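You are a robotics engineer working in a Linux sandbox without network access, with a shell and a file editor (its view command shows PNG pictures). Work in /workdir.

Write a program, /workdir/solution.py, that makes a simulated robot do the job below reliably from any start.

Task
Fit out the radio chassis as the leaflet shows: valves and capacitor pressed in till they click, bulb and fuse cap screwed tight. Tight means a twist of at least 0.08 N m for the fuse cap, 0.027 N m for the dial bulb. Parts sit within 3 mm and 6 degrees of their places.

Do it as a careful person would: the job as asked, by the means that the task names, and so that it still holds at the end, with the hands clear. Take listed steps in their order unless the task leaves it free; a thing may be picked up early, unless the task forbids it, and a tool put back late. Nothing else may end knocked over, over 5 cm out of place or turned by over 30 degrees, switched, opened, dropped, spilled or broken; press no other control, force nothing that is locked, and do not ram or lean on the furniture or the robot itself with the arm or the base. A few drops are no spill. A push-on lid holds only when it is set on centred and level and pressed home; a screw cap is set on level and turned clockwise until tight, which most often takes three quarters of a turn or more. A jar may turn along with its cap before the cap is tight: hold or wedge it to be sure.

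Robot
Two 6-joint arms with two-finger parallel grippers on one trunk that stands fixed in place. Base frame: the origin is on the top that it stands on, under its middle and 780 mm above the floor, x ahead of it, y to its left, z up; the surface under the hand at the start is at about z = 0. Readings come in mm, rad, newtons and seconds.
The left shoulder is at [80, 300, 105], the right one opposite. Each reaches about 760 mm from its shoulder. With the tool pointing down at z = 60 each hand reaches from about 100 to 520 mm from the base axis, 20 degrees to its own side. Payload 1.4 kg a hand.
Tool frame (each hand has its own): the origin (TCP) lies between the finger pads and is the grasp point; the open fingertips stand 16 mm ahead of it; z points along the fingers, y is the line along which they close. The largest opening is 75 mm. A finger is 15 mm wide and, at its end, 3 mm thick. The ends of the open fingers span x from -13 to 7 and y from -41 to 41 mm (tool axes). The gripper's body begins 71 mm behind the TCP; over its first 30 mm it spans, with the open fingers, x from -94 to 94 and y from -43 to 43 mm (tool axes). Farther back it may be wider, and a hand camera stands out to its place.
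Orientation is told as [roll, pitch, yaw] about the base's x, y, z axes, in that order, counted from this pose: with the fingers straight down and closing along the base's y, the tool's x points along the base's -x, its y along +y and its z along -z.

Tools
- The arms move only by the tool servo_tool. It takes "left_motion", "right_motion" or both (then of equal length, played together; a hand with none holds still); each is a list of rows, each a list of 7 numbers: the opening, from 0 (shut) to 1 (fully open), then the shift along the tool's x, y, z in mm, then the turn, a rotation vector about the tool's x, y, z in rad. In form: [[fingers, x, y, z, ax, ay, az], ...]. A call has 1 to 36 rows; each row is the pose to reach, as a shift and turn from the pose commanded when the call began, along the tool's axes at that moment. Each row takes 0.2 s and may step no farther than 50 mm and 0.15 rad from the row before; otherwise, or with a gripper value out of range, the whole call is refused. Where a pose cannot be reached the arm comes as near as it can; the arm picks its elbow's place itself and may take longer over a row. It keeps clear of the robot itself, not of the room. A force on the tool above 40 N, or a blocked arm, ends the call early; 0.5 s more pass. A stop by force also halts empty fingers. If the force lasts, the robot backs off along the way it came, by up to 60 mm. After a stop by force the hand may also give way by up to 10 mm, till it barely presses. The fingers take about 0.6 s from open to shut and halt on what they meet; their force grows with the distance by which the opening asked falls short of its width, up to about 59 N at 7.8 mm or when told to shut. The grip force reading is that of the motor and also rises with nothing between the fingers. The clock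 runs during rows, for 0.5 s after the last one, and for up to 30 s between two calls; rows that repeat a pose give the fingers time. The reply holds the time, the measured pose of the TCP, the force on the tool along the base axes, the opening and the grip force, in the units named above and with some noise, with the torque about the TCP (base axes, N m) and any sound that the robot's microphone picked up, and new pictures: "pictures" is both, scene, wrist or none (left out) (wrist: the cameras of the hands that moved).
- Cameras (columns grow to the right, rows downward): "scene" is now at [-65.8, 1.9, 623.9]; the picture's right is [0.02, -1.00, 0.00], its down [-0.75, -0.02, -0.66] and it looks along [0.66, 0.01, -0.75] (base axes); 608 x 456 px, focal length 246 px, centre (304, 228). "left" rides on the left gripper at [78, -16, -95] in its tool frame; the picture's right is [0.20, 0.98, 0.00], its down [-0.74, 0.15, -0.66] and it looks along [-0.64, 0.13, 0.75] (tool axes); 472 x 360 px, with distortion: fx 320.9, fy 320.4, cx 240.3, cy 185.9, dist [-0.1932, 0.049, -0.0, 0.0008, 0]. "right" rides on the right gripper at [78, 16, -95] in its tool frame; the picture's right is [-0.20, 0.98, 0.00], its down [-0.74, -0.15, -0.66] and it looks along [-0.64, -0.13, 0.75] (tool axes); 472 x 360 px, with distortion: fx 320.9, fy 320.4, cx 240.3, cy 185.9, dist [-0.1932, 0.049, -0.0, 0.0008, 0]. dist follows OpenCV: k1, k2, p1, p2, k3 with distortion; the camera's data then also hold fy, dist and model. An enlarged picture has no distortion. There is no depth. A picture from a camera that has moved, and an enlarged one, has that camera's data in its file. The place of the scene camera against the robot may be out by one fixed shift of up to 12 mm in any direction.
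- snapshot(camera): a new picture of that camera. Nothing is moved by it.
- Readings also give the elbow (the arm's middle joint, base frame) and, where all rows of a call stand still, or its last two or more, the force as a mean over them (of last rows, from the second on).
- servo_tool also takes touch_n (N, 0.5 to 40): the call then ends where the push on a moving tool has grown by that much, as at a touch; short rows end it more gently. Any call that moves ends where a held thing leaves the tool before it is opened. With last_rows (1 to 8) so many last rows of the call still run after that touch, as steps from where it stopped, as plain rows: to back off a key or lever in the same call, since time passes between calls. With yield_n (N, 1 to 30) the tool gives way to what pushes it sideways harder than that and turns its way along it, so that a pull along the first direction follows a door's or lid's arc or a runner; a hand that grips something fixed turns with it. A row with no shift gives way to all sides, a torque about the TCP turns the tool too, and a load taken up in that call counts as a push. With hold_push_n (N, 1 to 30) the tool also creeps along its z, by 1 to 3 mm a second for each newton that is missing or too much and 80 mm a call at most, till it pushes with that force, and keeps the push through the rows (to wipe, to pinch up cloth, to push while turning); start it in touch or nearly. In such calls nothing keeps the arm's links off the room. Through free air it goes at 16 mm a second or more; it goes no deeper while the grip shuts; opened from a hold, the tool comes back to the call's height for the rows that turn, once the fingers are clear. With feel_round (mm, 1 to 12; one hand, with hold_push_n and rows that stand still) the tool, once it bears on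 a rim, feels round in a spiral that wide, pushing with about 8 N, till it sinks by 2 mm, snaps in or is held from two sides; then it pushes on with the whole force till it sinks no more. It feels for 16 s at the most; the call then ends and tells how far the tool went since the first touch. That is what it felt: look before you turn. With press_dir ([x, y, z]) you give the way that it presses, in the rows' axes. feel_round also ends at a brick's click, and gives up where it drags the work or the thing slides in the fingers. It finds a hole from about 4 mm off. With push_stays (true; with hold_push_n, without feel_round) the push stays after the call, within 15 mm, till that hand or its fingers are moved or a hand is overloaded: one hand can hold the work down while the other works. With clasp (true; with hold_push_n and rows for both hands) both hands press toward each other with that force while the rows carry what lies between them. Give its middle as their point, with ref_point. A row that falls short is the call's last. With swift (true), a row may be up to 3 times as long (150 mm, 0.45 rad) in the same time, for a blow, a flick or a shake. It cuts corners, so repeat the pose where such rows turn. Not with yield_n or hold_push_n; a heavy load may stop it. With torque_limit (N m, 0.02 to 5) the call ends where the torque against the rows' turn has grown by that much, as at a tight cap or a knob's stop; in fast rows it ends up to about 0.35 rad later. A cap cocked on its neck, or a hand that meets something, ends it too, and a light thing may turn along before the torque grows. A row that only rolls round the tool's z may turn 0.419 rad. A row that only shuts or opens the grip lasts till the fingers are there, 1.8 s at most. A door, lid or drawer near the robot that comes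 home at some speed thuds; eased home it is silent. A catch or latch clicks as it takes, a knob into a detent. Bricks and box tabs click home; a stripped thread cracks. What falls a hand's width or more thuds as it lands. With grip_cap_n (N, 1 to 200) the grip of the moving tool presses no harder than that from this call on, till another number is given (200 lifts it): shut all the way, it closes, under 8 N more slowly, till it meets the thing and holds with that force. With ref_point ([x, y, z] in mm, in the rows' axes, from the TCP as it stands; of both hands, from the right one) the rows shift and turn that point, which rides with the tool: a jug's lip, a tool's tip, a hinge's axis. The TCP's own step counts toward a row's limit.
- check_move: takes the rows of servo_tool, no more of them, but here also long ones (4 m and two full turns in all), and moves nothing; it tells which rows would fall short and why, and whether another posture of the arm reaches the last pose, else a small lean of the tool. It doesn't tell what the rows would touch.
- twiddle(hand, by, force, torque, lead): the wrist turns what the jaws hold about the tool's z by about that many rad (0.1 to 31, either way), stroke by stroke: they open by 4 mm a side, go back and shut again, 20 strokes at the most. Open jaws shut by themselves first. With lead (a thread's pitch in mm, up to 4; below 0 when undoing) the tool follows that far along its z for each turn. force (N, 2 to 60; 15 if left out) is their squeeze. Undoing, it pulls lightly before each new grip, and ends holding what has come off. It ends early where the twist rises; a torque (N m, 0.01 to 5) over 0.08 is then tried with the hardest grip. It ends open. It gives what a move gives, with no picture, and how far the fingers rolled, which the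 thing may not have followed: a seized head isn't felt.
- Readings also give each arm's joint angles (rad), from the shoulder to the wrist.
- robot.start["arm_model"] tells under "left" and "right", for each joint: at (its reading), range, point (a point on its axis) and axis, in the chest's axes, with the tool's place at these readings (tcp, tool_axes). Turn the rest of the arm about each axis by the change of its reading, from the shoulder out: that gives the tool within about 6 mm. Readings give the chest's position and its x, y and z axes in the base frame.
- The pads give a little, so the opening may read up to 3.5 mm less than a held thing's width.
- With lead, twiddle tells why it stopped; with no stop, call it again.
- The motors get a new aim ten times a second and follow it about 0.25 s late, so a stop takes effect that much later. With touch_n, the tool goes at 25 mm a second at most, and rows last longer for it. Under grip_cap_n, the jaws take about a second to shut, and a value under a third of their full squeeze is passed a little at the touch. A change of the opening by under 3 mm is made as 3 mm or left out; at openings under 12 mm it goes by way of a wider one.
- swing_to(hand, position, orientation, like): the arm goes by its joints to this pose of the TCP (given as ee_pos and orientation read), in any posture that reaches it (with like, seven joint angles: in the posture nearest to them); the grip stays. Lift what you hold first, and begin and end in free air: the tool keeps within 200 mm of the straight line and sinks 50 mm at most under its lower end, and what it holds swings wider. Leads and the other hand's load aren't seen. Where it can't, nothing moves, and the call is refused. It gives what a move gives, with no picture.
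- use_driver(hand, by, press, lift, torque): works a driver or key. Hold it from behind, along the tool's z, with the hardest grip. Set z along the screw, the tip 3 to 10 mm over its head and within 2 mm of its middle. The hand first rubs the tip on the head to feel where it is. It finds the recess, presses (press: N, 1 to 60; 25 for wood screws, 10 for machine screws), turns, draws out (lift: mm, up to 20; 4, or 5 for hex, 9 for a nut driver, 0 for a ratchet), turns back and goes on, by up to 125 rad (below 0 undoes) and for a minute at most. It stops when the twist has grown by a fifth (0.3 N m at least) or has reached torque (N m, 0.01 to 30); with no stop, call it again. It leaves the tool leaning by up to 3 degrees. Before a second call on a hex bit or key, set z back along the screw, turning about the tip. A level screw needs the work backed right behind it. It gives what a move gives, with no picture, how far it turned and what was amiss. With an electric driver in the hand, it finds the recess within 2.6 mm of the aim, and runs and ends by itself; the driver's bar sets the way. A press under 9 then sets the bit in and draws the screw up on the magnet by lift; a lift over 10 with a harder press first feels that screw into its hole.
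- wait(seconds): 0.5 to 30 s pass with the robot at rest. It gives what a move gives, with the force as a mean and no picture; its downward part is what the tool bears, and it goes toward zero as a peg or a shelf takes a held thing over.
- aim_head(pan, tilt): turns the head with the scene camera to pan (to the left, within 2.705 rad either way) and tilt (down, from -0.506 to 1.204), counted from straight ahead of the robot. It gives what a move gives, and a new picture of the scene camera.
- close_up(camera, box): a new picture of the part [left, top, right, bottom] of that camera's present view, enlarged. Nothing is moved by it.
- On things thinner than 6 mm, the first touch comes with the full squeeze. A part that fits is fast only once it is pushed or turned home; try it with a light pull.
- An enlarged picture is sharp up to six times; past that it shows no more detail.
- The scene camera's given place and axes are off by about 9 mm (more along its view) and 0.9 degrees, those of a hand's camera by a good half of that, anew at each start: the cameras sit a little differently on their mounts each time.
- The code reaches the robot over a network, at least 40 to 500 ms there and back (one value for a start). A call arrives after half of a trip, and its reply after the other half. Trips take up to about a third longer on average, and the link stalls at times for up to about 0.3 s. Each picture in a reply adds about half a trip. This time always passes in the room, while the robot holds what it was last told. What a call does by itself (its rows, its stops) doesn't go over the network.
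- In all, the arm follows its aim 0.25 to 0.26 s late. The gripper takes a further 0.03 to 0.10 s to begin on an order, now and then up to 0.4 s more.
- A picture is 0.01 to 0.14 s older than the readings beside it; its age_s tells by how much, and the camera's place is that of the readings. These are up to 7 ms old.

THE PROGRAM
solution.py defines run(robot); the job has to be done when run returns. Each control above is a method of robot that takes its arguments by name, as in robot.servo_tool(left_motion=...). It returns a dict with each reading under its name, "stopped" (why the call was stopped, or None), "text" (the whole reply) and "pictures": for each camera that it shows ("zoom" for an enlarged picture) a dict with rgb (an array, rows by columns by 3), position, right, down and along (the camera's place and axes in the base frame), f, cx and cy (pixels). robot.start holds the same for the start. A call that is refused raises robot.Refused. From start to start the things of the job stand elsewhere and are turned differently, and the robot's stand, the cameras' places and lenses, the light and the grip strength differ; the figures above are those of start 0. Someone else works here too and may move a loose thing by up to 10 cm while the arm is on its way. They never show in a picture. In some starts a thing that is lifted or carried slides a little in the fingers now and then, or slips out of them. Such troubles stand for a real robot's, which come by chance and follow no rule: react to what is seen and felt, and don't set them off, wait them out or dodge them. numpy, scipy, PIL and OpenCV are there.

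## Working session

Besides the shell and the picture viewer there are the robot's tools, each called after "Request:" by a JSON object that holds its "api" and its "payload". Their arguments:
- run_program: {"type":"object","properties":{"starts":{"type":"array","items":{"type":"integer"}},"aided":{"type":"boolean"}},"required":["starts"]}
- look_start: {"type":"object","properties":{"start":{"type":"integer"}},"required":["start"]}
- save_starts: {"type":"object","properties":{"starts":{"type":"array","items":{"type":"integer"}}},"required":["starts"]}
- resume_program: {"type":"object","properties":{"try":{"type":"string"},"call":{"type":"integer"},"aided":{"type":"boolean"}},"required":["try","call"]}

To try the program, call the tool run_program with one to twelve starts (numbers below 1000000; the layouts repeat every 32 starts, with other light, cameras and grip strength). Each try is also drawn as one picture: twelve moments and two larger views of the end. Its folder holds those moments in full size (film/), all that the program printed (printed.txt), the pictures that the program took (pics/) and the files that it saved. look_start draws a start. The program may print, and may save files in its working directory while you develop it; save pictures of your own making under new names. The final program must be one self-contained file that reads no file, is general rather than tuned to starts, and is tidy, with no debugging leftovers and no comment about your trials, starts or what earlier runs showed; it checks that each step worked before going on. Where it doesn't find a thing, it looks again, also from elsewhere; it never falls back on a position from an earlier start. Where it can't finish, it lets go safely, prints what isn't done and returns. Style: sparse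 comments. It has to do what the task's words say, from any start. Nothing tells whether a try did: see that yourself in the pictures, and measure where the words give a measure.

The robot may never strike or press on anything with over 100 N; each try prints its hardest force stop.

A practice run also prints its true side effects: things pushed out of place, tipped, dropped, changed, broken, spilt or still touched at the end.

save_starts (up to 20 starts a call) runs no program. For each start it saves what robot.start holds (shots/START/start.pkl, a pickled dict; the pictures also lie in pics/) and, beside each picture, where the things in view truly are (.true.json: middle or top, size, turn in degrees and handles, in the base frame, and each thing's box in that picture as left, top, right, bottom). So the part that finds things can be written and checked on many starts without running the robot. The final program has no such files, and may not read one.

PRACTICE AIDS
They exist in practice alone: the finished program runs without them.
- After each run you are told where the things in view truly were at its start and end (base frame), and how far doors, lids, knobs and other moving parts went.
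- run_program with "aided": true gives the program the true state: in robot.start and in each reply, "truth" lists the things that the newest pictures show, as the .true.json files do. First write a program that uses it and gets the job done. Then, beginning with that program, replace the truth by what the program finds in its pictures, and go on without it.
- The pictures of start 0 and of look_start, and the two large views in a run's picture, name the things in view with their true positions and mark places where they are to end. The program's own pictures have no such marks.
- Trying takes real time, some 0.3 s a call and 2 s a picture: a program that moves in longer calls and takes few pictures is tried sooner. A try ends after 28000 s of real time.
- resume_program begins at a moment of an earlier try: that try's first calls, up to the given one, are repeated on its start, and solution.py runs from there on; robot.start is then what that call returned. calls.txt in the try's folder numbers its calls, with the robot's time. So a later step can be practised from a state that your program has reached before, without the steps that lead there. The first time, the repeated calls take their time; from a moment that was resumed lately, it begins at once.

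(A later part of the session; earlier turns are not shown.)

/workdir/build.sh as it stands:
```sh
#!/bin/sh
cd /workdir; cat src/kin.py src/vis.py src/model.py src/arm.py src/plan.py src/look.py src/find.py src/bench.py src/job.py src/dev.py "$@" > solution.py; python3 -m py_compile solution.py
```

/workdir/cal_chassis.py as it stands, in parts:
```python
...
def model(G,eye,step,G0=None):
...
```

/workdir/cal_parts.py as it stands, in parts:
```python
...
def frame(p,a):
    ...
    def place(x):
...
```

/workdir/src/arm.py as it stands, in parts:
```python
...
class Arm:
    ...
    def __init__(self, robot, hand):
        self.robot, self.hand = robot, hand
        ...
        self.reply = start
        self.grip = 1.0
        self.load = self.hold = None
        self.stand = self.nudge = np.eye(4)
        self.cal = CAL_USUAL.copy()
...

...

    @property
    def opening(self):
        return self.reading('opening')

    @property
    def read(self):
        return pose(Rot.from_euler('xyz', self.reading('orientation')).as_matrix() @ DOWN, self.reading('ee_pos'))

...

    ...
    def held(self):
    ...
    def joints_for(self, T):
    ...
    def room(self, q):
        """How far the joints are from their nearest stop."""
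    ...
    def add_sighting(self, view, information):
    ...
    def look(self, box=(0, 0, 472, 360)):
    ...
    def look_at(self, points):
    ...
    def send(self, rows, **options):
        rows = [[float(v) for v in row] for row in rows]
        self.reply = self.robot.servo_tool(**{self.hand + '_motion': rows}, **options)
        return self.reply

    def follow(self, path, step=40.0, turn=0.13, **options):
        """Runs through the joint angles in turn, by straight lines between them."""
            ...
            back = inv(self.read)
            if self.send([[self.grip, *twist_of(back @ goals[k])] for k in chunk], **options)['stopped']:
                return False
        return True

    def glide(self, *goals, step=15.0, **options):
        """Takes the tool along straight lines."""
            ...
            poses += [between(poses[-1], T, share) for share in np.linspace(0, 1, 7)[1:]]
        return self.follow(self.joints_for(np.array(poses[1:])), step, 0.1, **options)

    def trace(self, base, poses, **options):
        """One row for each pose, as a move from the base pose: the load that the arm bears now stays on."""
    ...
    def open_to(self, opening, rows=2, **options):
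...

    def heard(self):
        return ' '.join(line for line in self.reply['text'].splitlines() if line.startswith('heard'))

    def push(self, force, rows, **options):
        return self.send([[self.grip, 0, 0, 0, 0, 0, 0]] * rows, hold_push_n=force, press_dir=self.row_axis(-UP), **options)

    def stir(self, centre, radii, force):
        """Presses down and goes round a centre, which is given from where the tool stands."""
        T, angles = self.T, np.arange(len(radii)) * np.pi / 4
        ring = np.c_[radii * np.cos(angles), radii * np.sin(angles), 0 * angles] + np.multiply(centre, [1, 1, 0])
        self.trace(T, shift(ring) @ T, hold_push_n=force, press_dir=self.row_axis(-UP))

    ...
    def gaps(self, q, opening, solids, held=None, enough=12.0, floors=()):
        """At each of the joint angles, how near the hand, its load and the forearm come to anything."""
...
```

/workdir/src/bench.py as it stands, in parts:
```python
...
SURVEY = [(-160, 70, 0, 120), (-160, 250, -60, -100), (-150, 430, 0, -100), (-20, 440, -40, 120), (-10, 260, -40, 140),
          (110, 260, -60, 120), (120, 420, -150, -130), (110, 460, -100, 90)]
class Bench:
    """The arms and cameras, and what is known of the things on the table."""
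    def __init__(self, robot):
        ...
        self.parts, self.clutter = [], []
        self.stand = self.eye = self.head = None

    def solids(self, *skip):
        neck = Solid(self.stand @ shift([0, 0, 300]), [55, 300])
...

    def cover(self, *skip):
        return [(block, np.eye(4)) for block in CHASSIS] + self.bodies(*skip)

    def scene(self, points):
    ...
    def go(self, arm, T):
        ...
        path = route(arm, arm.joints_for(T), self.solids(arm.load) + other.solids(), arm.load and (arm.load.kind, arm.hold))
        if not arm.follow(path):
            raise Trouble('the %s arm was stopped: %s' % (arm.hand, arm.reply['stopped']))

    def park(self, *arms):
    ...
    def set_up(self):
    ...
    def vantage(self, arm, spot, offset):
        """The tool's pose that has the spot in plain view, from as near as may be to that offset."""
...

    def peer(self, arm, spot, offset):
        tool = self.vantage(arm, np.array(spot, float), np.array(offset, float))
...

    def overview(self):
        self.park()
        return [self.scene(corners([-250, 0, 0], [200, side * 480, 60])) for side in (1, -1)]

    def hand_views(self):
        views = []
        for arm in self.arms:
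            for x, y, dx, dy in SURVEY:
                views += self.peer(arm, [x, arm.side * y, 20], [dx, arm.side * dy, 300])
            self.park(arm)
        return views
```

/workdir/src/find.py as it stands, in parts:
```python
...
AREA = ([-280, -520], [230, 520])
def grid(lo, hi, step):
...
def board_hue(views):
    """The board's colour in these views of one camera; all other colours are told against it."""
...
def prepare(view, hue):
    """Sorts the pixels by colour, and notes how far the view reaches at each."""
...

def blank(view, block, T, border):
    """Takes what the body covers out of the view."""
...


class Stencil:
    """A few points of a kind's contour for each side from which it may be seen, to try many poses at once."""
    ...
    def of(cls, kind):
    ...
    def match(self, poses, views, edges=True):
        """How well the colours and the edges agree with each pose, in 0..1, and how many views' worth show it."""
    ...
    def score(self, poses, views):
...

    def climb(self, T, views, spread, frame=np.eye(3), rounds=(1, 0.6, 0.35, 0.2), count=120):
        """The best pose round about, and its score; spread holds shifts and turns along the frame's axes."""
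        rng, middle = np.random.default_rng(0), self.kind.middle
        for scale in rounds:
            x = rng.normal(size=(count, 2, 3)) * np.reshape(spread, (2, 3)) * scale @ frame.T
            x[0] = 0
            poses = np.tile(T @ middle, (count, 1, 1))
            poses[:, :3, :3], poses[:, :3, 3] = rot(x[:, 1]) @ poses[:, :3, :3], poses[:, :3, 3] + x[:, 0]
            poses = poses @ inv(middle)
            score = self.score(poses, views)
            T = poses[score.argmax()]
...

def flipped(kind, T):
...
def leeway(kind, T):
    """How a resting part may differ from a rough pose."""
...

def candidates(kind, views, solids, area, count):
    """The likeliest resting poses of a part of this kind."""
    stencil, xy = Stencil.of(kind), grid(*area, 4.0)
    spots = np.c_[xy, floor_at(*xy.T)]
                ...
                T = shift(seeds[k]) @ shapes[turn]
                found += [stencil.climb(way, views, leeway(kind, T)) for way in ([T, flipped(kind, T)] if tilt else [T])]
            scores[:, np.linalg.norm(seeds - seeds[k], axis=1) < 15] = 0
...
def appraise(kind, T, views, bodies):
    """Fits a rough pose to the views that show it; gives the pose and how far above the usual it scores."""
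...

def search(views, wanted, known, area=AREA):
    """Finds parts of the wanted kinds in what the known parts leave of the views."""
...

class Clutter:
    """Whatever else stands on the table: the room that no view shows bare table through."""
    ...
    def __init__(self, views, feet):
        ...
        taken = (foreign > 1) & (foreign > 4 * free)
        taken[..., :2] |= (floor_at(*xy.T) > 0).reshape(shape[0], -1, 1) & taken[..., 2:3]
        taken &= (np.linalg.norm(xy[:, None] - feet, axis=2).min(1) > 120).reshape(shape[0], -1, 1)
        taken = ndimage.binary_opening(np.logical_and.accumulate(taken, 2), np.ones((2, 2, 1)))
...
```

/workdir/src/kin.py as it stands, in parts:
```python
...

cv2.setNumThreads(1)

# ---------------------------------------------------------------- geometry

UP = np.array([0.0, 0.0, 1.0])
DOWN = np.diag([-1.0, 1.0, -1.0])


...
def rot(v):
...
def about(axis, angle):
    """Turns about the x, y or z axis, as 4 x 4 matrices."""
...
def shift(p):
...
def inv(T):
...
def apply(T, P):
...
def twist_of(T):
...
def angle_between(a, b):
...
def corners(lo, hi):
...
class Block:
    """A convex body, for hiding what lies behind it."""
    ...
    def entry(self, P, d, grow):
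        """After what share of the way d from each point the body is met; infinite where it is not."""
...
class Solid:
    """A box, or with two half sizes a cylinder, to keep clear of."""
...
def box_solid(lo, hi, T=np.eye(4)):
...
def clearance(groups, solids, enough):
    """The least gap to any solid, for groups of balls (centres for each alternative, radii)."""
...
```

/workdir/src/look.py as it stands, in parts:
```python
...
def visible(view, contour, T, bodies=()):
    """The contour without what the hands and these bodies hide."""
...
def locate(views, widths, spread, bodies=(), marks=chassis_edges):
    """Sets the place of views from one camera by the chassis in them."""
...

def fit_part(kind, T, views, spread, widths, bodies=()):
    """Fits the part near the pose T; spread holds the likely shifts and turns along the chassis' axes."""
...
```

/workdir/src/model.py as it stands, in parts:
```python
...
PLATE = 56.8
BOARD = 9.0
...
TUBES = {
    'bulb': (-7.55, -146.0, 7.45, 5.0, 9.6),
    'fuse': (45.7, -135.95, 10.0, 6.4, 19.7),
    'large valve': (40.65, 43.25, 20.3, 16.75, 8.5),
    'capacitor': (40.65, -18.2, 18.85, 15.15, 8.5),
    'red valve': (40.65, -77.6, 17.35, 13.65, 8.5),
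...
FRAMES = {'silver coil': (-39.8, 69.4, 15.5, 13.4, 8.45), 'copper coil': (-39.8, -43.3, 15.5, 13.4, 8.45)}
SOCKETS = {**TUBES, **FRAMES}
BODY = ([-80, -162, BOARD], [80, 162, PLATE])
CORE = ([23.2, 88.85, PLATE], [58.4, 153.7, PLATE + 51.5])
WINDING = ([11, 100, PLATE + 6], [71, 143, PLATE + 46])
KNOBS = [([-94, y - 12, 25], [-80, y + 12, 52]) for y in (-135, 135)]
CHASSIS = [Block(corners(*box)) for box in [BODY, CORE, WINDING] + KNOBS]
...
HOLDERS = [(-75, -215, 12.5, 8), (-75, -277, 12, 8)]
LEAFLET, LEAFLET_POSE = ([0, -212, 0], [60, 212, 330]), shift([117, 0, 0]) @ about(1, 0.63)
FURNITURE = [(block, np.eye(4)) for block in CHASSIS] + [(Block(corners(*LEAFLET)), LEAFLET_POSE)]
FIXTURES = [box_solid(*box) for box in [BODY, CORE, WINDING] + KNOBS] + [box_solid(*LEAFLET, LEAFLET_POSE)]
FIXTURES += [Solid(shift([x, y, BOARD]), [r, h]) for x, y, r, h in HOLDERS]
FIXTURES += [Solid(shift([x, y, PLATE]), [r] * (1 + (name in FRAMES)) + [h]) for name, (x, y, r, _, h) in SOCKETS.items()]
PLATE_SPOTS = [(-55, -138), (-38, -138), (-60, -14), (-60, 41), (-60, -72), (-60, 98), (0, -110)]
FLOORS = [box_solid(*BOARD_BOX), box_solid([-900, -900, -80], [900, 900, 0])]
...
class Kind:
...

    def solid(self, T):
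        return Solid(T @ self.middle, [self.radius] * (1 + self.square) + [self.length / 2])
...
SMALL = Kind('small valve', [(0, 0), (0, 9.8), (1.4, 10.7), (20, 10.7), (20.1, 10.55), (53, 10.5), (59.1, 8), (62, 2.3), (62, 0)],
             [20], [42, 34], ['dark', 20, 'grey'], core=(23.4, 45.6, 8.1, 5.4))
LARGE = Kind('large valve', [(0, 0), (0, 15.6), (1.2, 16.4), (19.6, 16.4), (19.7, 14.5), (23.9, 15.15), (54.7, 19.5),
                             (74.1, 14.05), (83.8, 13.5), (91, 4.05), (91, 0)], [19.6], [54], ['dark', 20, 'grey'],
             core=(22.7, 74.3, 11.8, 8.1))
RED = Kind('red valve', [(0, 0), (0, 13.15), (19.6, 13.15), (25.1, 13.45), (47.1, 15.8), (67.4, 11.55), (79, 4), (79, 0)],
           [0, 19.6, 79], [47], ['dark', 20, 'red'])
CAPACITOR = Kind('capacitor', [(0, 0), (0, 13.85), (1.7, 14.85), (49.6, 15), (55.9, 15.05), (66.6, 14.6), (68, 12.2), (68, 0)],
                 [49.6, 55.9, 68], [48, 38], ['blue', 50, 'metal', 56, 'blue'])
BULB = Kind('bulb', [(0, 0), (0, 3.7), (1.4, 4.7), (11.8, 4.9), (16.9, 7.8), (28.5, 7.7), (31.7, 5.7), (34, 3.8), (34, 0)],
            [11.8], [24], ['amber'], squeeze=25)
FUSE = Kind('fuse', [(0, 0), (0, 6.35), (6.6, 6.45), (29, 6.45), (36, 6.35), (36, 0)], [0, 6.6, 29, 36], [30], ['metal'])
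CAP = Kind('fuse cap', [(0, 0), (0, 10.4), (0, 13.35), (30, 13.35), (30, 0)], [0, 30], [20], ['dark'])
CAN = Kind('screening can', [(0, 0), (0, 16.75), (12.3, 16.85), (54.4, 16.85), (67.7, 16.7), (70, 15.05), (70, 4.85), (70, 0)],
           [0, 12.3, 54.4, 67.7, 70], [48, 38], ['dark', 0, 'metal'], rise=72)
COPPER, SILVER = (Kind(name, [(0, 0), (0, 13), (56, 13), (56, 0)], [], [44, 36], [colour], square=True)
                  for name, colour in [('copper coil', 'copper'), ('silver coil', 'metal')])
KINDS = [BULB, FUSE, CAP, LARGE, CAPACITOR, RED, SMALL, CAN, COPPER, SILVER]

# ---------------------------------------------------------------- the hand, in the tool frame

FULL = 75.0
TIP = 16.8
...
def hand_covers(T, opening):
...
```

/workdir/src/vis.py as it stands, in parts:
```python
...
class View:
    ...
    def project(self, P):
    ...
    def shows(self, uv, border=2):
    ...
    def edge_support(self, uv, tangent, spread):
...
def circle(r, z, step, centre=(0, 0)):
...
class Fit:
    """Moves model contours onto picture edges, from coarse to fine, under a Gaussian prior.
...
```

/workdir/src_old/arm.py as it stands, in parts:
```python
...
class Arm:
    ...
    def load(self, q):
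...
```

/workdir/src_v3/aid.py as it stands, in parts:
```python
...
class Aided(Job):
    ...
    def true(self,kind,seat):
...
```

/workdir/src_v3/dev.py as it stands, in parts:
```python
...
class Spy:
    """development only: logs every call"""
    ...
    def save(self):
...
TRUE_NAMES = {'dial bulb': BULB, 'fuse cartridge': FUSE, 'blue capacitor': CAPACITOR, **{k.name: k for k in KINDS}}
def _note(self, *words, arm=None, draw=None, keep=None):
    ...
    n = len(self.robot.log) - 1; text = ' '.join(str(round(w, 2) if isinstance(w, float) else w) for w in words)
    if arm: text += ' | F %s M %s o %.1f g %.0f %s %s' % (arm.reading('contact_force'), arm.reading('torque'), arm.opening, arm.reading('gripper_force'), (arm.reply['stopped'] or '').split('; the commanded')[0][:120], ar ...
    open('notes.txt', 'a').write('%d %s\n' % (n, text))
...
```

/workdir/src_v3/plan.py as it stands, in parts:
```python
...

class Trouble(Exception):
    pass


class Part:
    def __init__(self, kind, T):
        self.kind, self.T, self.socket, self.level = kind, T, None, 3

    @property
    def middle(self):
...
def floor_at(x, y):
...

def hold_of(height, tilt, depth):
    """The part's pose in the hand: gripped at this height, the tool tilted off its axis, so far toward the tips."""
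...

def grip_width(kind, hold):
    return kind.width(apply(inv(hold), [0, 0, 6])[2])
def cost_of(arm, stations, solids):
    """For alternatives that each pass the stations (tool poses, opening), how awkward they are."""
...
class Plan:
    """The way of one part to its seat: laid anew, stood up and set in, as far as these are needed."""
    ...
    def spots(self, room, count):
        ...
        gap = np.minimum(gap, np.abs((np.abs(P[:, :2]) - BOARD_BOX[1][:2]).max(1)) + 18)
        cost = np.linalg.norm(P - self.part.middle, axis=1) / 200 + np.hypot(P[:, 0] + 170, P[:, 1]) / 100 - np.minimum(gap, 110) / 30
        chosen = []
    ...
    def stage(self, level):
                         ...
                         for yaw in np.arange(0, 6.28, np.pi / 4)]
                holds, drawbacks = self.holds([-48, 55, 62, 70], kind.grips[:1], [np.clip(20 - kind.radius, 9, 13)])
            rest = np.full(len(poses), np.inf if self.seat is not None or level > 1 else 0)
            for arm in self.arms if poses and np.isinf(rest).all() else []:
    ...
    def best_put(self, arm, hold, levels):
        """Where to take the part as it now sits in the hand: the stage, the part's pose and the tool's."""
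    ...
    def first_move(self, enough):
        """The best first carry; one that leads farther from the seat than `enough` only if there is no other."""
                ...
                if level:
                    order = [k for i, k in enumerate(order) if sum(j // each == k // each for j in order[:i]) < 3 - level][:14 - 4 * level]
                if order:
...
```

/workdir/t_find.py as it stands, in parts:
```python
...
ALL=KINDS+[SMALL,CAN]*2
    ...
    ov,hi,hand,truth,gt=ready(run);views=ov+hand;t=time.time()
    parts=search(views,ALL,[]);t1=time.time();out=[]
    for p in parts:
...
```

```bash
cd /workdir && rm -rf src_v4 && cp -r src src_v4 && rm -f src/chassis.py src/aid.py && ./py - <<'E'
import re
def sub(f,a,b,n=1):
    s=open(f).read(); assert s.count(a)>=1,(f,a); open(f,'w').write(s.replace(a,b,n))
# kin: Trouble first
sub('src/kin.py',"cv2.setNumThreads(1)\n","cv2.setNumThreads(1)\n\n\nclass Trouble(Exception):\n    pass\n\n")
sub('src/plan.py',"class Trouble(Exception):\n    pass\n\n\n","")
sub('src/plan.py',"""        self.kind, self.T, self.socket, self.level = kind, T, None, 3
""","""        self.kind, self.T, self.socket, self.level = kind, T, None, 3
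        self.origin, self.likeness = self.middle, None
""")
sub('src/plan.py',"np.linalg.norm(P - self.part.middle, axis=1) / 200","np.linalg.norm(P - self.part.origin, axis=1) / 200")
sub('src/plan.py',"kind.grips[:1], [np.clip(20 - kind.radius, 9, 13)])\n","kind.grips[:1], [9 if kind.radius > 10 else 13])\n            poses = [T for T in poses if not alike(kind, T, self.part.T, 20, 0.4)]\n")
sub('src/plan.py',"for j in order[:i]) < 3 - level][:14 - 4 * level]","for j in order[:i]) < 3 - level]")
sub('src/plan.py','''def hold_of(''','''def alike(kind, A, B, distance, angle):
    return np.linalg.norm(((A - B) @ kind.middle)[:3, 3]) < distance and angle_between(A[:3, 2], B[:3, 2]) < angle


def aligned(kind, T, like):
    """The pose T, turned about the part's axis to be as near as may be to the other."""
    R = T[:3, :3].T @ like[:3, :3]
    spin = np.arctan2(R[1, 0] - R[0, 1], R[0, 0] + R[1, 1])
    return T @ about(2, np.round(spin / (np.pi / 2)) * np.pi / 2 if kind.square else spin)


def hold_of(''')
# model
sub('src/model.py',"""FIXTURES = [box_solid(*box) for box in [BODY, CORE, WINDING] + KNOBS] + [box_solid(*LEAFLET, LEAFLET_POSE)]
FIXTURES += [Solid(shift([x, y, BOARD]), [r, h]) for x, y, r, h in HOLDERS]
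""","""BULK = [box_solid(*box) for box in [BODY, CORE, WINDING] + KNOBS] + [box_solid(*LEAFLET, LEAFLET_POSE)]
FIXTURES = BULK + [Solid(shift([x, y, BOARD]), [r, h]) for x, y, r, h in HOLDERS]
""")
sub('src/model.py',"PLATE_SPOTS =","""COLLARS = [(Block(np.vstack([circle(r, z, 4)[0] for z in (0, h)])), shift([x, y, PLATE])) for x, y, r, _, h in TUBES.values()]
COLLARS += [(Block(corners([-r, -r, 0], [r, r, h])), shift([x, y, PLATE])) for x, y, r, _, h in FRAMES.values()]
COLLARS += [(Block(np.vstack([circle(r, z, 4)[0] for z in (0, h)])), shift([x, y, BOARD])) for x, y, r, h in HOLDERS]
PLATE_SPOTS =""")
sub('src/model.py',"COPPER, SILVER]\n","COPPER, SILVER]\nKIT = KINDS + [SMALL, CAN] * 2\n")
sub('src/model.py',"""    def solid(self, T):""","""    def frame(self, T, border):
        return apply(T, corners(np.subtract(self.box[0], border), np.add(self.box[1], border)))

    def solid(self, T):""")
# arm
sub('src/arm.py',"""**options)['stopped']:
                return False
        return True
""","""**options)['stopped']:
                raise Trouble('the %s arm was stopped: %s' % (self.hand, self.reply['stopped']))
""")
sub('src/arm.py',"        return self.follow(self.joints_for(np.array(poses[1:]))","        self.follow(self.joints_for(np.array(poses[1:]))")
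sub('src/arm.py',"""        self.reply = self.robot.servo_tool(**{self.hand + '_motion': rows}, **options)
""","""        self.reply = self.robot.servo_tool(**{self.hand + '_motion': rows}, **options)
        self.sounds += ' '.join(line for line in self.reply['text'].splitlines() if line.startswith('heard'))
""")
sub('src/arm.py',"""    def heard(self):
        return ' '.join(line for line in self.reply['text'].splitlines() if line.startswith('heard'))

""","")
sub('src/arm.py',"        self.grip = 1.0\n","        self.grip, self.sounds = 1.0, ''\n")
sub('src/arm.py','''    def stir(self, centre, radii, force):
        """Presses down and goes round a centre, which is given from where the tool stands."""
        T, angles = self.T, np.arange(len(radii)) * np.pi / 4
''','''    def stir(self, centre, width, force, rows):
        """Presses down and spirals out and back in, round a centre that is given from where the tool stands."""
        T, steps = self.T, np.arange(rows)
        radii, angles = np.interp(steps, [0, 0.45 * rows, rows - 1], [0.8, width, 0]), self.looks + steps * np.pi / 4
''')
sub('src/dev.py',"arm.heard())","' '.join(l for l in arm.reply['text'].splitlines() if l.startswith('heard')))")
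# look
s=open('src/look.py').read();i=s.index('def fit_part')
open('src/look.py','w').write(s[:i]+'''def displaced(kind, T, x, frame):
    """The part's pose after shifts and turns about its middle, along the frame's axes."""
    middle = T @ kind.middle
    poses = shift(middle[:3, 3] + x[..., :3] @ frame.T)
    poses[..., :3, :3] = rot(x[..., 3:] @ frame.T) @ middle[:3, :3]
    return poses @ inv(kind.middle)


def fit_part(kind, T, views, spread, widths, bodies=(), frame=np.eye(3)):
    """Fits the part near the pose T; spread holds the likely shifts and turns along the frame's axes."""
    backs, axis = np.array([inv(view.T) for view in views]), T[:3, 2] @ frame
    fit = Fit([(view, visible(view, kind.contour, T, bodies)) for view in views], lambda x: backs @ displaced(kind, T, x, frame),
              lambda x: np.r_[x / spread, 0 if kind.square else 1e3 * x[3:] @ axis], np.zeros(6), widths, 1.5)
    fit.T = displaced(kind, T, fit.x, frame)
    fit.evidence = fit.count * (fit.score - 0.5)
    return fit


def refind(kind, T, view, spread, stray, bodies=(), frame=np.eye(3)):
    """Like fit_part, but also tries whether the part has strayed farther."""
    P, tangent = visible(view, kind.contour, T, bodies)(apply(inv(T), view.T[:3, 3]), 2.0)
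    x = np.random.default_rng(0).normal(size=(600, 6)) * stray * np.linspace(0.1, 1.2, 600)[:, None]
    poses = np.array([aligned(kind, S, T) if not kind.square else S for S in displaced(kind, T, x, frame)])
    uv, ahead = view.project(apply(poses, P)), view.project(apply(poses, P + 0.1 * tangent))
    reach = max(2, 1.2 * view.f / np.linalg.norm((T @ kind.middle - view.T)[:3, 3]))
    support = (view.edge_support(uv, ahead - uv, reach) * view.shows(uv)).sum(1)
    near, *others = (fit_part(kind, S, [view], spread, [2, 1.5, 1, 0.5], bodies, frame) for S in [T, *poses[np.argsort(-support)[:3]]])
    far = max(others, key=lambda fit: fit.score)
    return far if far.score > near.score + 0.05 else near
''')
# find
sub('src/find.py','''    def climb(self, T, views, spread, frame=np.eye(3), rounds=(1, 0.6, 0.35, 0.2), count=120):
        """The best pose round about, and its score; spread holds shifts and turns along the frame's axes."""
        rng, middle = np.random.default_rng(0), self.kind.middle
        for scale in rounds:
            x = rng.normal(size=(count, 2, 3)) * np.reshape(spread, (2, 3)) * scale @ frame.T
            x[0] = 0
            poses = np.tile(T @ middle, (count, 1, 1))
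            poses[:, :3, :3], poses[:, :3, 3] = rot(x[:, 1]) @ poses[:, :3, :3], poses[:, :3, 3] + x[:, 0]
            poses = poses @ inv(middle)
''','''    def climb(self, T, views):
        """The best pose round about, and its score."""
        rng, spread = np.random.default_rng(0), leeway(self.kind, T)
        for scale in (1, 0.6, 0.35, 0.2):
            poses = displaced(self.kind, T, np.vstack([np.zeros(6), rng.normal(size=(120, 6)) * spread * scale]), np.eye(3))
''')
sub('src/find.py',"stencil.climb(way, views, leeway(kind, T))","stencil.climb(way, views)")
sub('src/find.py',"def candidates(kind, views, solids, area, count):","def candidates(kind, views, solids, count):")
sub('src/find.py',"grid(*area, 4.0)","grid(*AREA, 4.0)")
s=open('src/find.py').read();i=s.index('def search');j=s.index('class Clutter')
open('src/find.py','w').write(s[:i]+'''def search(views, known):
    """Finds the whole kit in the views, first where the known parts were."""
    wanted, parts, bodies, solids = list(KIT), [], FURNITURE + COLLARS[-2:], list(BULK)

    def accept(part):
        parts.append(part)
        wanted.remove(part.kind)
        bodies.append((part.kind.block, part.T))
        solids.append(part.kind.solid(part.T))
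        for view in views:
            blank(view, *bodies[-1], 1)

    def fits_in(kind, T):
        balls = kind.balls()
        return kind in wanted and clearance([(apply(T, balls[:, :3])[None], balls[:, 3])], solids, 0)[0] > -7.5

    def sift(pool, least):
        pool = [(kind, *appraise(kind, T, views, bodies)) for kind, T in pool]
        while pool := [entry for entry in pool if entry[2] > -0.2 and fits_in(*entry[:2])]:
            kind, T, merit = max(pool, key=lambda entry: entry[2] + entry[0].radius * entry[0].length / 20000)
            if merit < least:
                break
            accept(Part(kind, T))
            parts[-1].merit = merit  # DEV
            pool = [(k, *appraise(k, P, views, bodies)) if np.linalg.norm((P - T)[:3, 3]) < 130 and fits_in(k, P) else (k, P, m)
                    for k, P, m in pool]

    for part in known:
        if part.socket:
            accept(part)
    sift([(part.kind, part.T) for part in known if not part.socket], -0.08)
    for _ in range(2):
        pool = []
        for kind in [kind for kind in KINDS if kind in wanted]:
            found = [f for f in candidates(kind, views, solids, 4 + 2 * wanted.count(kind)) if fits_in(kind, f[0])]
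            pool += [(kind, T) for T, score in found[:3 + 3 * wanted.count(kind)] if score > kind.usual - 0.15]
        sift(pool, -0.13)
    return parts


'''+s[j:])
sub('src/find.py',"""        taken[..., :2] |= (floor_at(*xy.T) > 0).reshape(shape[0], -1, 1) & taken[..., 2:3]
""","""        # what is low on the board is shadow
        taken[..., :6] = np.where((floor_at(*xy.T) > 0).reshape(shape[0], -1, 1), taken[..., 2:7].all(2, keepdims=True), taken[..., :6])
""")
sub('t_find.py',"search(views,ALL,[])","search(views,[])")
# bench
sub('src/bench.py',"""        if not arm.follow(path):
            raise Trouble('the %s arm was stopped: %s' % (arm.hand, arm.reply['stopped']))
""","        arm.follow(path)\n")
sub('src/bench.py',"""        self.stand = self.eye = self.head = None
""","""        self.stand = self.eye = self.head = None
        self.surveys = 0
""")
sub('src/bench.py',"""    def cover(self, *skip):
        return [(block, np.eye(4)) for block in CHASSIS] + self.bodies(*skip)
""","""    def cover(self, part):
        return FURNITURE + self.bodies(part) + (COLLARS if part.kind not in (CAP, CAN) else [])

    def loose(self):
        return [part for part in self.parts if not part.socket]
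""")
s=open('src/bench.py').read();i=s.index('    def peer(')
open('src/bench.py','w').write(s[:i]+'''    def overview(self):
        self.park()
        views = [self.scene(corners([-250, 0, 0], [200, side * 480, 60])) for side in (1, -1)]
        locate(views, [3, 2, 1], (4, 0.006), self.bodies(), landmarks)
        return prepared(views)

    def hand_views(self, arm):
        """Views of the arm's half of the table, from other sides each time."""
        views, arm.grip = [], 1.0
        for x, y, dx, dy in SURVEY:
            offset = apply(about(2, 0.7 * (self.surveys % 3 - 3 * (self.surveys % 3 > 1))), [dx, arm.side * dy, 300])
            tool = self.vantage(arm, np.array([x, arm.side * y, 20.0]), offset)
            if tool is not None:
                self.go(arm, tool)
                views.append(arm.look())
                locate(views[-1:], [3, 2, 1], (2, 0.005), self.bodies(), landmarks)
        self.park(arm)
        return prepared(views)

    def survey(self):
        """Finds the loose parts and whatever else stands on the table."""
        views = self.overview() + self.hand_views(self.arms[0]) + self.hand_views(self.arms[1])
        self.surveys += 1
        self.parts = search(views, self.parts)
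        self.clutter = [Clutter(views, np.array([arm.foot[:2, 3] for arm in self.arms]))]
        self.note('survey', len(self.parts), '; '.join('%s %.2f %s %s' % (p.kind.name, p.merit, p.middle.round(), p.T[:3, 2].round(1)) for p in self.loose()), keep=dict(parts=[(p.kind.name, p.T, p.socket) for p in self.parts], heights=self.clutter[0].heights))

    def check_table(self):
        """Surveys anew if a loose part no longer looks as it did."""
        views = self.overview()
        for view in views:
            for part in self.parts:
                if part.socket:
                    blank(view, part.kind.block, part.T, 1)
        for part in self.loose():
            stencil, before = Stencil.of(part.kind), part.likeness
            part.likeness = stencil.score(part.T[None], views)[0] if stencil.match(part.T[None], views)[2][0] > 0.5 else None
            if before and part.likeness and part.likeness < before - 0.15:
                self.note('changed', part.kind.name, before, part.likeness)
                self.parts.remove(part)
                self.survey()
                return self.check_table()
''')
sub('src/find.py','''def blank(view''','''def prepared(views):
    hue = board_hue(views)
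    return [prepare(view, hue) for view in views]


def blank(view''')
E
cat > src/job.py <<'E'


# ---------------------------------------------------------------- the job

STEPS = [(BULB, 'bulb'), (FUSE, 'fuse'), (CAP, 'fuse'), (LARGE, 'large valve'), (CAPACITOR, 'capacitor'), (RED, 'red valve')]
STEPS += [(kind, socket) for kind in (SMALL, CAN) for socket in ('left', 'middle', 'right')]
STEPS += [(COPPER, 'copper coil'), (SILVER, 'silver coil')]
CLICKING = [LARGE, CAPACITOR, RED, SMALL]
# the foot's height when set on the thread and when tight, and the squeeze and twist to screw with
THREADS = {BULB: (5.5, -0.5, 22, 0.06), CAP: (17.5, 11.5, 30, 0.16)}
PITCH = 2.0
# how a part may sit in the fingers, and how it may slide there, in the tool's axes
PLAY, SLIDE = np.array([1.5, 1, 1.5, 0.025, 0.04, 0.025]), np.array([6, 0.3, 6, 0.005, 0.15, 0.005])


class Seat:
    """Where a part is to end."""

    def __init__(self, kind, name):
        self.kind, self.name = kind, name
        self.T = shift([*SOCKETS[name][:2], PLATE + 0.7])
        self.mouth = SOCKETS[name][4] - 0.7
        self.rest, self.home = THREADS.get(kind, (0, 0))[:2]

    def at(self, height):
        return shift(height * UP) @ self.T

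    def offset(self, T):
        return T[:3, 3] - self.T[:3, 3]

    def holds(self, T):
        return alike(self.kind, T, self.at(self.home), 2.6, 0.09)


class Hands(Bench):
    """Taking parts up, measuring them in the fingers and setting them down."""

    def confirm(self, arm, part):
        """Looks at the part from close by, and tells whether it is as it was thought to be."""
        kind, before, cover = part.kind, part.T, self.cover(part)
        view = arm.look_at(kind.frame(before, 10))
        spread = leeway(kind, before) + [0, 0, 0.7, 0.005, 0.005, 0]
        fit = refind(kind, before, view, spread, spread * [2, 2, 1, 1, 1, 1], cover)
        other = fit_part(kind, flipped(kind, fit.T), [view], spread / 2, [1.5, 1, 0.5], cover)
        self.note('confirm', kind.name, fit.score, fit.count, 'flip', other.evidence - fit.evidence, 'moved', ((fit.T - before) @ kind.middle)[:3, 3], np.degrees(angle_between(fit.T[:3, 2], before[:3, 2])), draw=(view, kind, fit.T))
        if kind is not FUSE and other.evidence > fit.evidence + 3.5:
            fit = other
        if fit.score < 0.5:
            self.parts.remove(part)
            raise Trouble('the %s is not where it was' % kind.name)
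        part.T = fit.T
        return alike(kind, fit.T, before, 6, 0.15)

    def take(self, part, move):
        arm, kind, planned = move.arm, part.kind, part.T
        width = grip_width(kind, move.hold)
        self.park(self.arms[arm.side > 0])
        arm.grip = min(1, (width + 11) / FULL)
        self.go(arm, move.pick @ shift([0, 0, -50]))
        if not self.confirm(arm, part):
            return False
        pick = part.T @ inv(planned) @ move.pick
        arm.glide(pick @ shift([0, 0, -40]), pick @ shift([0, 0, -10]))
        arm.glide(pick, step=5)
        self.note('at', arm.T[:3, 3] - pick[:3, 3], arm=arm)
        arm.open_to(0, 1, grip_cap_n=kind.squeeze)
        if not -5 < arm.opening - width < 3:
            self.note('missed', width, arm=arm)
            self.parts.remove(part)
            self.withdraw(arm, width + 11)
            raise Trouble('the fingers missed the %s' % kind.name)
        arm.load, arm.hold, part.likeness = part, pinched(kind, inv(arm.T) @ part.T), None
        self.lift(arm)
        self.measure_hold(arm)
        return True

    def lift(self, arm):
        x, y, z = arm.held[:3, 3]
        height = max(30, PLATE + arm.load.kind.rise - z) if floor_at(x, y) == PLATE else 30
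        arm.glide(shift(height * UP) @ arm.T)

    def measure_hold(self, arm, view=None):
        part, kind = arm.load, arm.load.kind
        if not arm.laden:
            raise Trouble('the %s has left the fingers' % kind.name)
        view = view or arm.look_at(kind.frame(arm.held, 8))
        tool = view.T @ inv(arm.lens)
        fit = refind(kind, tool @ arm.hold, view, PLAY, SLIDE, self.cover(part), tool[:3, :3])
        self.note('hold', fit.score, fit.count, 'slid', (inv(tool) @ fit.T - arm.hold)[:3, 3], np.degrees(angle_between(fit.T[:3, 2], (tool @ arm.hold)[:3, 2])), arm=arm, draw=(view, kind, fit.T))
        if fit.score < 0.45:
            raise Trouble('the %s cannot be made out in the fingers' % kind.name)
        arm.hold = inv(tool) @ fit.T

    def sight(self, arm, points, free=False):
        """Measures the hand against the chassis; gives a close view of the points."""
        wide, close = arm.look(), arm.look_at(points)
        bodies = self.bodies(arm.load) + ([(arm.load.kind.block, arm.held)] if arm.load else [])
        fit = locate([wide, close], [2, 1.5, 1, 0.5], (3, 0.01), bodies)
        self.note('sight', fit.score, fit.count, (wide.T @ inv(arm.lens) - arm.T)[:3, 3])
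        if fit.score < 0.4:
            raise Trouble('the %s hand cannot make out the chassis' % arm.hand)
        if free:
            arm.add_sighting(wide, fit.information)
        tool = wide.T @ inv(arm.lens)
        arm.nudge = tool @ inv(arm.T) @ arm.nudge
        close.covers = hand_covers(tool, arm.opening)
        return close

    def withdraw(self, arm, opening, part=None):
        """Opens the fingers and draws them straight back."""
        arm.open_to(opening, 3)
        tools = arm.T @ shift(np.outer([30, 40, 50], -UP))
        q = arm.joints_for(tools)
        clear = (arm.room(q) > 0.02) & (arm.gaps(q, opening, self.solids(part)) > 0)
        arm.glide(tools[max(0, clear.cumprod().sum() - 1)], step=10)

    def let_go(self, arm):
        part, arm.load = arm.load, None
        self.withdraw(arm, grip_width(part.kind, arm.hold) + 8, part)

    @staticmethod
    def tool_for(arm, T):
        """The tool's pose that gives its load the pose T."""
        return aligned(arm.load.kind, T, arm.held) @ inv(arm.hold)

    def bring(self, arm, plan, levels):
        """Takes the load to over the best place for it as it sits in the fingers; gives that place."""
        part = arm.load
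        for _ in range(4):
            hold = arm.hold
            part.level, goal, put = plan.best_put(arm, hold, levels)
            self.go(arm, shift((30 if part.level else part.kind.rise) * UP) @ put)
            self.measure_hold(arm)
            if alike(part.kind, hold, arm.hold, 3, 0.08):
                break
        return goal

    def set_down(self, arm, goal):
        part = arm.load
        arm.glide(self.tool_for(arm, shift(12 * UP) @ goal))
        arm.glide(self.tool_for(arm, shift(3 * UP) @ goal), step=4)
        arm.push(1.5, 5)
        self.note('down', (arm.held - goal)[:3, 3], arm.held[:3, 2], arm=arm)
        part.T = shift(((arm.held - goal) @ part.kind.middle)[:3, 3] * [1, 1, 0]) @ goal
        self.let_go(arm)

    def free_hands(self):
        """Sets down what a hand still holds; forgets where a part is that has left it."""
        for arm in self.arms:
            part = arm.load
            if part and arm.laden:
                self.lift(arm)
                self.set_down(arm, self.bring(arm, Plan(self.arms, part, None, self.solids(part)), [1, 2]))
            elif part:
                self.parts.remove(part)
                arm.load = None
                arm.glide(shift(20 * UP) @ arm.T)


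class Job(Hands):
    def fit_out(self, kind, name):
        seat, troubles = Seat(kind, name), 0
        self.check_table()
        for _ in range(24):
            try:
                if self.advance(seat):
                    return
            except (Trouble, self.robot.Refused) as trouble:
                self.note('TROUBLE', trouble)
                troubles += 1
                if troubles > 5:
                    raise
                self.free_hands()
                self.survey()
        raise Trouble('the %s does not get to its socket' % kind.name)

    def advance(self, seat):
        """Makes one carry, and tells whether the seat is filled."""
        plan, move = self.choose(seat)
        arm, part = move.arm, plan.part
        self.note('move', part.kind.name, arm.hand, 'level', move.level, 'cost %.1f tilt %.0f' % (move.cost, np.degrees(np.arctan2(-move.hold[0, 2], -move.hold[2, 2]))), 'for', seat.name)
        if not self.take(part, move):
            return False
        goal = self.bring(arm, plan, range(move.level, 3))
        if part.level:
            self.set_down(arm, goal)
            return False
        self.insert(arm, seat)
        part.socket, part.T = seat.name, seat.at(seat.home)
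        return True

    def choose(self, seat):
        """The next carry: of a part for this seat, or of one that is in its way."""
        parts = [part for part in self.loose() if part.kind is seat.kind]
        if not parts:
            raise Trouble('no %s was found' % seat.kind.name)
        parts, goal = [part for part in parts if part.level < 3] or parts, seat.at(seat.rest)
        for self.clutter[0].give in (0, 6, 12):
            plans = [Plan(self.arms, part, goal, self.solids(part)) for part in parts]
            options = [(plan, move) for plan in plans if (move := plan.first_move(plan.part.level - 1))]
            if options:
                return min(options, key=lambda option: option[1].cost)
            for part in parts:
                others = [other for other in self.loose() if other is not part]
                others = sorted(others, key=lambda other: np.linalg.norm(other.middle - part.middle))[:4]
                for group in [[other] for other in others] + [others]:
                    if Plan(self.arms, part, goal, self.solids(part, *group)).first_move(2):
                        for other in group:
                            plan = Plan(self.arms, other, None, self.solids(other))
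                            if move := plan.first_move(1):
                                return plan, move
        raise Trouble('the %s cannot be got at' % seat.kind.name)

    def foot_over(self, arm, seat, free=False):
        """Measures how the load's foot stands against its seat."""
        points = np.vstack([seat.kind.frame(arm.held, 6), apply(seat.at(seat.mouth), corners([-22, -22, -8], [22, 22, 0]))])
        self.measure_hold(arm, self.sight(arm, points, free))
        self.note('FOOT', seat.offset(arm.held), arm.held[:2, 2], self.true(seat))
        return seat.offset(arm.held)

    def enter(self, arm, seat):
        """Gets the load's foot into the socket's mouth."""
        self.foot_over(arm, seat, True)
        if seat.kind in (CAP, CAN):
            arm.glide(self.tool_for(arm, seat.at(seat.rest + seat.kind.rise - 4)), step=5)
        for _ in range(5):
            arm.glide(self.tool_for(arm, seat.at(seat.mouth + 9)), step=8)
            self.foot_over(arm, seat, True)
            arm.glide(self.tool_for(arm, seat.at(seat.mouth + 4)), step=3)
            arm.glide(self.tool_for(arm, seat.at(seat.mouth + 1.5)), step=3)
            foot = seat.offset(arm.held)
            arm.push(2, 3)
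            if seat.offset(arm.held)[2] < seat.mouth - 4 and self.foot_over(arm, seat)[2] < seat.mouth - 2.2:
                return
            for width in (3, 3.5, 4.5):
                arm.stir(-foot, width, 2, 32)
                foot = self.foot_over(arm, seat)
                if foot[2] < seat.mouth - 2.2 or (seat.kind is CAP and width > 3 and np.hypot(*foot[:2]) < 2):
                    return
                if np.hypot(*foot[:2]) > 6 or arm.held[2, 2] < 0.997:
                    break
            arm.glide(shift(8 * UP) @ arm.T, step=4)
        raise Trouble('the %s does not go into its socket' % seat.kind.name)

    def press(self, arm, seat):
        """Presses down, till the click where one is due, and eases off again."""
        for force in (18, 24, 30) if seat.kind in CLICKING else (12,):
            if 'snap' not in arm.sounds:
                arm.push(force, 6)
                self.note('press', force, seat.offset(arm.T), arm=arm)
        arm.push(1, 8)

    def insert(self, arm, seat):
        part, kind, arm.sounds = arm.load, seat.kind, ''
        self.enter(arm, seat)
        for force in () if kind in THREADS else (3, 6, 9) if kind is FUSE else (4,):
            arm.stir([0, 0, 0], 2.5, force, 14)
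            self.note('sink', seat.offset(arm.held), self.true(seat), arm=arm)
        if kind in CLICKING:
            self.press(arm, seat)
        else:
            arm.push(1, 5)
        clicked = 'snap' in arm.sounds
        part.T = seat.at(max(seat.rest, seat.offset(arm.held)[2] + 2) if kind is FUSE else seat.rest)
        self.let_go(arm)
        self.examine(arm, part, seat)
        if kind in THREADS:
            self.screw(part, seat)
        for _ in range(2):
            if kind not in THREADS and (seat.offset(part.T)[2] > 1.8 or (kind in CLICKING and not clicked)):
                clicked |= self.press_top(part, seat)
        if not seat.holds(part.T) or (kind in CLICKING and not clicked):
            raise Trouble('the %s is not home' % kind.name)

    def examine(self, arm, part, seat):
        """Measures how the part stands in its socket."""
        kind = part.kind
        view = self.sight(arm, kind.frame(part.T, 12), True)
        fit = refind(kind, part.T, view, [0.7, 0.7, 3, 0.02, 0.02, 0.02], [0.5, 0.5, 5, 0.02, 0.02, 0.01], self.cover(part))
        self.note('EXAMINE', fit.score, fit.count, seat.offset(fit.T), fit.T[:2, 2], self.true(seat), draw=(view, kind, fit.T))
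        if fit.score < 0.45:
            self.parts.remove(part)
            raise Trouble('the %s did not stay in its socket' % kind.name)
        part.T = fit.T

    def press_top(self, part, seat):
        """Presses the part home with the tips of shut fingers, and tells whether it clicked."""
        top = seat.at(seat.offset(part.T)[2] + part.kind.length)
        tools = np.vstack([top @ about(2, np.arange(24) * np.pi / 12) @ about(1, -np.pi - np.radians(tilt)) @ shift([-x, 0, -TIP])
                           for tilt, x in [(0, 4), (10, 1), (20, -2), (30, -4)]])
        stations = [(shift(height * UP) @ tools, 0) for height in (0, 20, -seat.offset(part.T)[2])]
        costs = np.array([cost_of(arm, stations, self.solids(part)) for arm in self.arms]) + np.repeat([0.3, 0, 0.3, 0.8], 24)
        if np.isinf(costs.min()):
            raise Trouble('the %s cannot be pressed' % part.kind.name)
        arm, tool = self.arms[costs.min(1).argmin()], tools[costs.min(0).argmin()]
        self.park(self.arms[arm.side > 0])
        self.go(arm, shift(20 * UP) @ tool)
        arm.open_to(0, 1, grip_cap_n=20)
        self.sight(arm, part.kind.frame(part.T, 20), True)
        arm.glide(shift(8 * UP) @ tool, step=5)
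        arm.glide(shift(2 * UP) @ tool, step=3)
        arm.sounds = ''
        arm.push(4, 3)
        self.press(arm, seat)
        part.T = seat.at(np.clip((arm.T - tool)[2, 3] + seat.offset(part.T)[2] + 1, 0, None))
        arm.glide(shift(20 * UP) @ arm.T)
        arm.open_to(45, 3)
        self.examine(arm, part, seat)
        return 'snap' in arm.sounds

    def sweep(self, part, seat):
        """The arm and the tool's poses, 5 degrees apart and clockwise, for the best stroke."""
        kind, best = part.kind, (np.inf,)
        for arm in self.arms:
            for tilt in (0, 10, 20, 30):
                tools = seat.at(seat.rest) @ about(2, -np.radians(np.arange(0, 360, 5))) @ inv(hold_of(kind.grips[0], tilt, 6))
                cost = cost_of(arm, [(shift(-depth * UP) @ tools, 2 * kind.radius + 9) for depth in (0, 5)], self.solids(part))
                for count in (25, 19, 13, 9):
                    windows = (np.arange(72)[:, None] + np.arange(count)) % 72
                    worst = cost[windows].max(1) + 60 / count + 0.02 * tilt
                    if worst.min() < best[0]:
                        best = (worst.min(), arm, tools[windows[worst.argmin()]])
        if np.isinf(best[0]):
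            raise Trouble('there is no room to turn the %s' % kind.name)
        return best[1:]

    def screw(self, part, seat):
        """Turns the part clockwise, stroke by stroke, till twice in a row the twist stops the hand."""
        kind, width = part.kind, 2 * part.kind.radius
        (arm, tools), (squeeze, twist) = self.sweep(part, seat), THREADS[kind][2:]
        self.park(self.arms[arm.side > 0])
        arm.grip = (width + 9) / FULL
        self.go(arm, tools[0] @ shift([0, 0, -35]))
        self.sight(arm, kind.frame(part.T, 15), True)
        arm.glide(tools[0], step=8)
        turned, stops = 0.0, 0
        while stops < 2 and turned < 28:
            lower = shift(-min(PITCH * turned / (2 * np.pi), seat.rest - seat.home - 1) * UP)
            arm.glide(lower @ tools[0])
            arm.open_to(0, 1, grip_cap_n=squeeze)
            if abs(arm.opening - width + 1) > 3:
                break
            T = arm.T
            turns = [seat.at(-min(k, 3)) @ about(2, -np.radians(5 * k)) @ inv(seat.T) @ T for k in range(1, len(tools))]
            stopped = arm.trace(T, turns, torque_limit=twist)['stopped']
            angle = -twist_of(arm.T @ inv(T))[5]
            turned += max(angle, 0.2)
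            stops = 0 if 'torque' not in (stopped or '') else stops + 1 if angle < 0.45 else 1
            self.note('stroke', np.degrees(angle), 'dz', (arm.T - T)[2, 3], self.true(seat) if stopped else '', arm=arm)
            arm.open_to(width + 9, 1)
            arm.follow(arm.joints_for(lower @ tools[np.clip(round(np.degrees(angle) / 5), 0, len(tools) - 1)::-1]), step=20)
        part.T = seat.at(seat.home if stops == 2 else seat.rest)
        self.withdraw(arm, width + 9, part)
        self.examine(arm, part, seat)
        if stops < 2:
            raise Trouble('the %s does not get tight' % kind.name)
E
./py - <<'E'
def sub(f,a,b,n=1):
    s=open(f).read(); assert s.count(a)>=1,(f,a); open(f,'w').write(s.replace(a,b,n))
sub('src/arm.py',"""    @property
    def rest(self):""","""    @property
    def laden(self):
        return self.opening > self.load.kind.radius

    @property
    def rest(self):""")
sub('src/plan.py','''def grip_width(''','''def pinched(kind, hold):
    """The hold once the fingers have centred the part between them."""
    height = apply(inv(hold), [0, 0, 6])[2]
    level = about(1, np.arctan2(hold[0, 2], hold[2, 2]))
    return aligned(kind, shift(apply(hold, height * UP) * [1, 0, 1]) @ level @ shift(-height * UP), hold)


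def grip_width(''')
E
cat >> src/dev.py <<'E'
def _true(self, seat):
    """truth of the part at this seat, from the newest reply that lists it (aided runs only)"""
    for l in self.robot.log[::-1][:2]:
        t = l[2].get('truth')
        if t:
            if not hasattr(self, '_cy'): self._cy = [o['centre'][1] for o in self.robot.start['truth'] if o['name'] == 'radio chassis'][0]
            if not l[2].get('pictures'): continue
            c = seat.T[:3, 3] + [390.3, self._cy, seat.kind.length / 2]
            return 'true ' + ' '.join('%s %s %s' % ((np.array(o['centre']) - c).round(1), o['yaw'], o.get('tilt')) for o in t if TRUE_NAMES.get(o['name']) is seat.kind and np.hypot(*(o['centre'] - c)[:2]) < 30)
    return ''
Bench.true = _true
def _save(self):
    self.robot.save()
def run(robot):
    robot = Spy(robot); job = Job(robot); t0 = _tm.time()
    try:
        job.set_up(); job.survey()
        for kind, name in STEPS:
            try: job.fit_out(kind, name); job.note('DONE', kind.name, name, 't %.0f real %.0f cpu %.0f' % (job.arms[0].reply['time_s'], _tm.time() - t0, _tm.process_time()))
            except (Trouble, robot.Refused) as e:
                job.note('FAILED', kind.name, name, e); print('FAILED', kind.name, name, e); job.free_hands()
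            robot.save()
            if _os.path.exists('/workdir/tmp/stop'): break
        job.park()
    except Exception: open('notes.txt', 'a').write(_tb.format_exc()); print(_tb.format_exc()[-600:])
    finally: robot.save()
E
./build.sh; (./py t_find.py 010_start34 010_start35 > tmp/f1.txt 2>&1 &  ./py t_find.py 010_start38 010_start33 > tmp/f2.txt 2>&1; wait); cat tmp/f1.txt tmp/f2.txt
```

```text
010_start34 14 99+5s capr 0.05; bulb 0.08; smae 0.05; sill 0.05; rede 0.01; scrn 0.01; scrn 0.00; lare -0.02; smae 0.02; copl 0.01 OFF 3; smae 0.00; fusp 0.01; fuse 0.00; scrn -0.07
010_start35 14 85+3s capr 0.13; rede 0.06; fuse 0.10; copl 0.06; sill 0.06; smae 0.06; lare 0.00; fusp 0.07; scrn 0.02; bulb 0.07; scrn 0.01; scrn 0.00; smae 0.01; smae 0.00 TILT 5 AXIS 7
010_start38 14 104+5s bulb 0.08; sill 0.04 AXIS 176; copl 0.02; fuse 0.03; capr -0.01; smae 0.01; smae 0.00; lare -0.06; scrn -0.03; scrn -0.04; scrn -0.04; rede 0.02; fusp -0.00; smae -0.06
010_start33 14 121+5s capr 0.10; rede 0.07; copl 0.07; sill 0.07; smae 0.07; fusp 0.06; bulb 0.06; scrn 0.00; lare -0.01; fuse 0.05; scrn -0.00; smae 0.02; scrn -0.01; smae 0.01 AXIS 7
```

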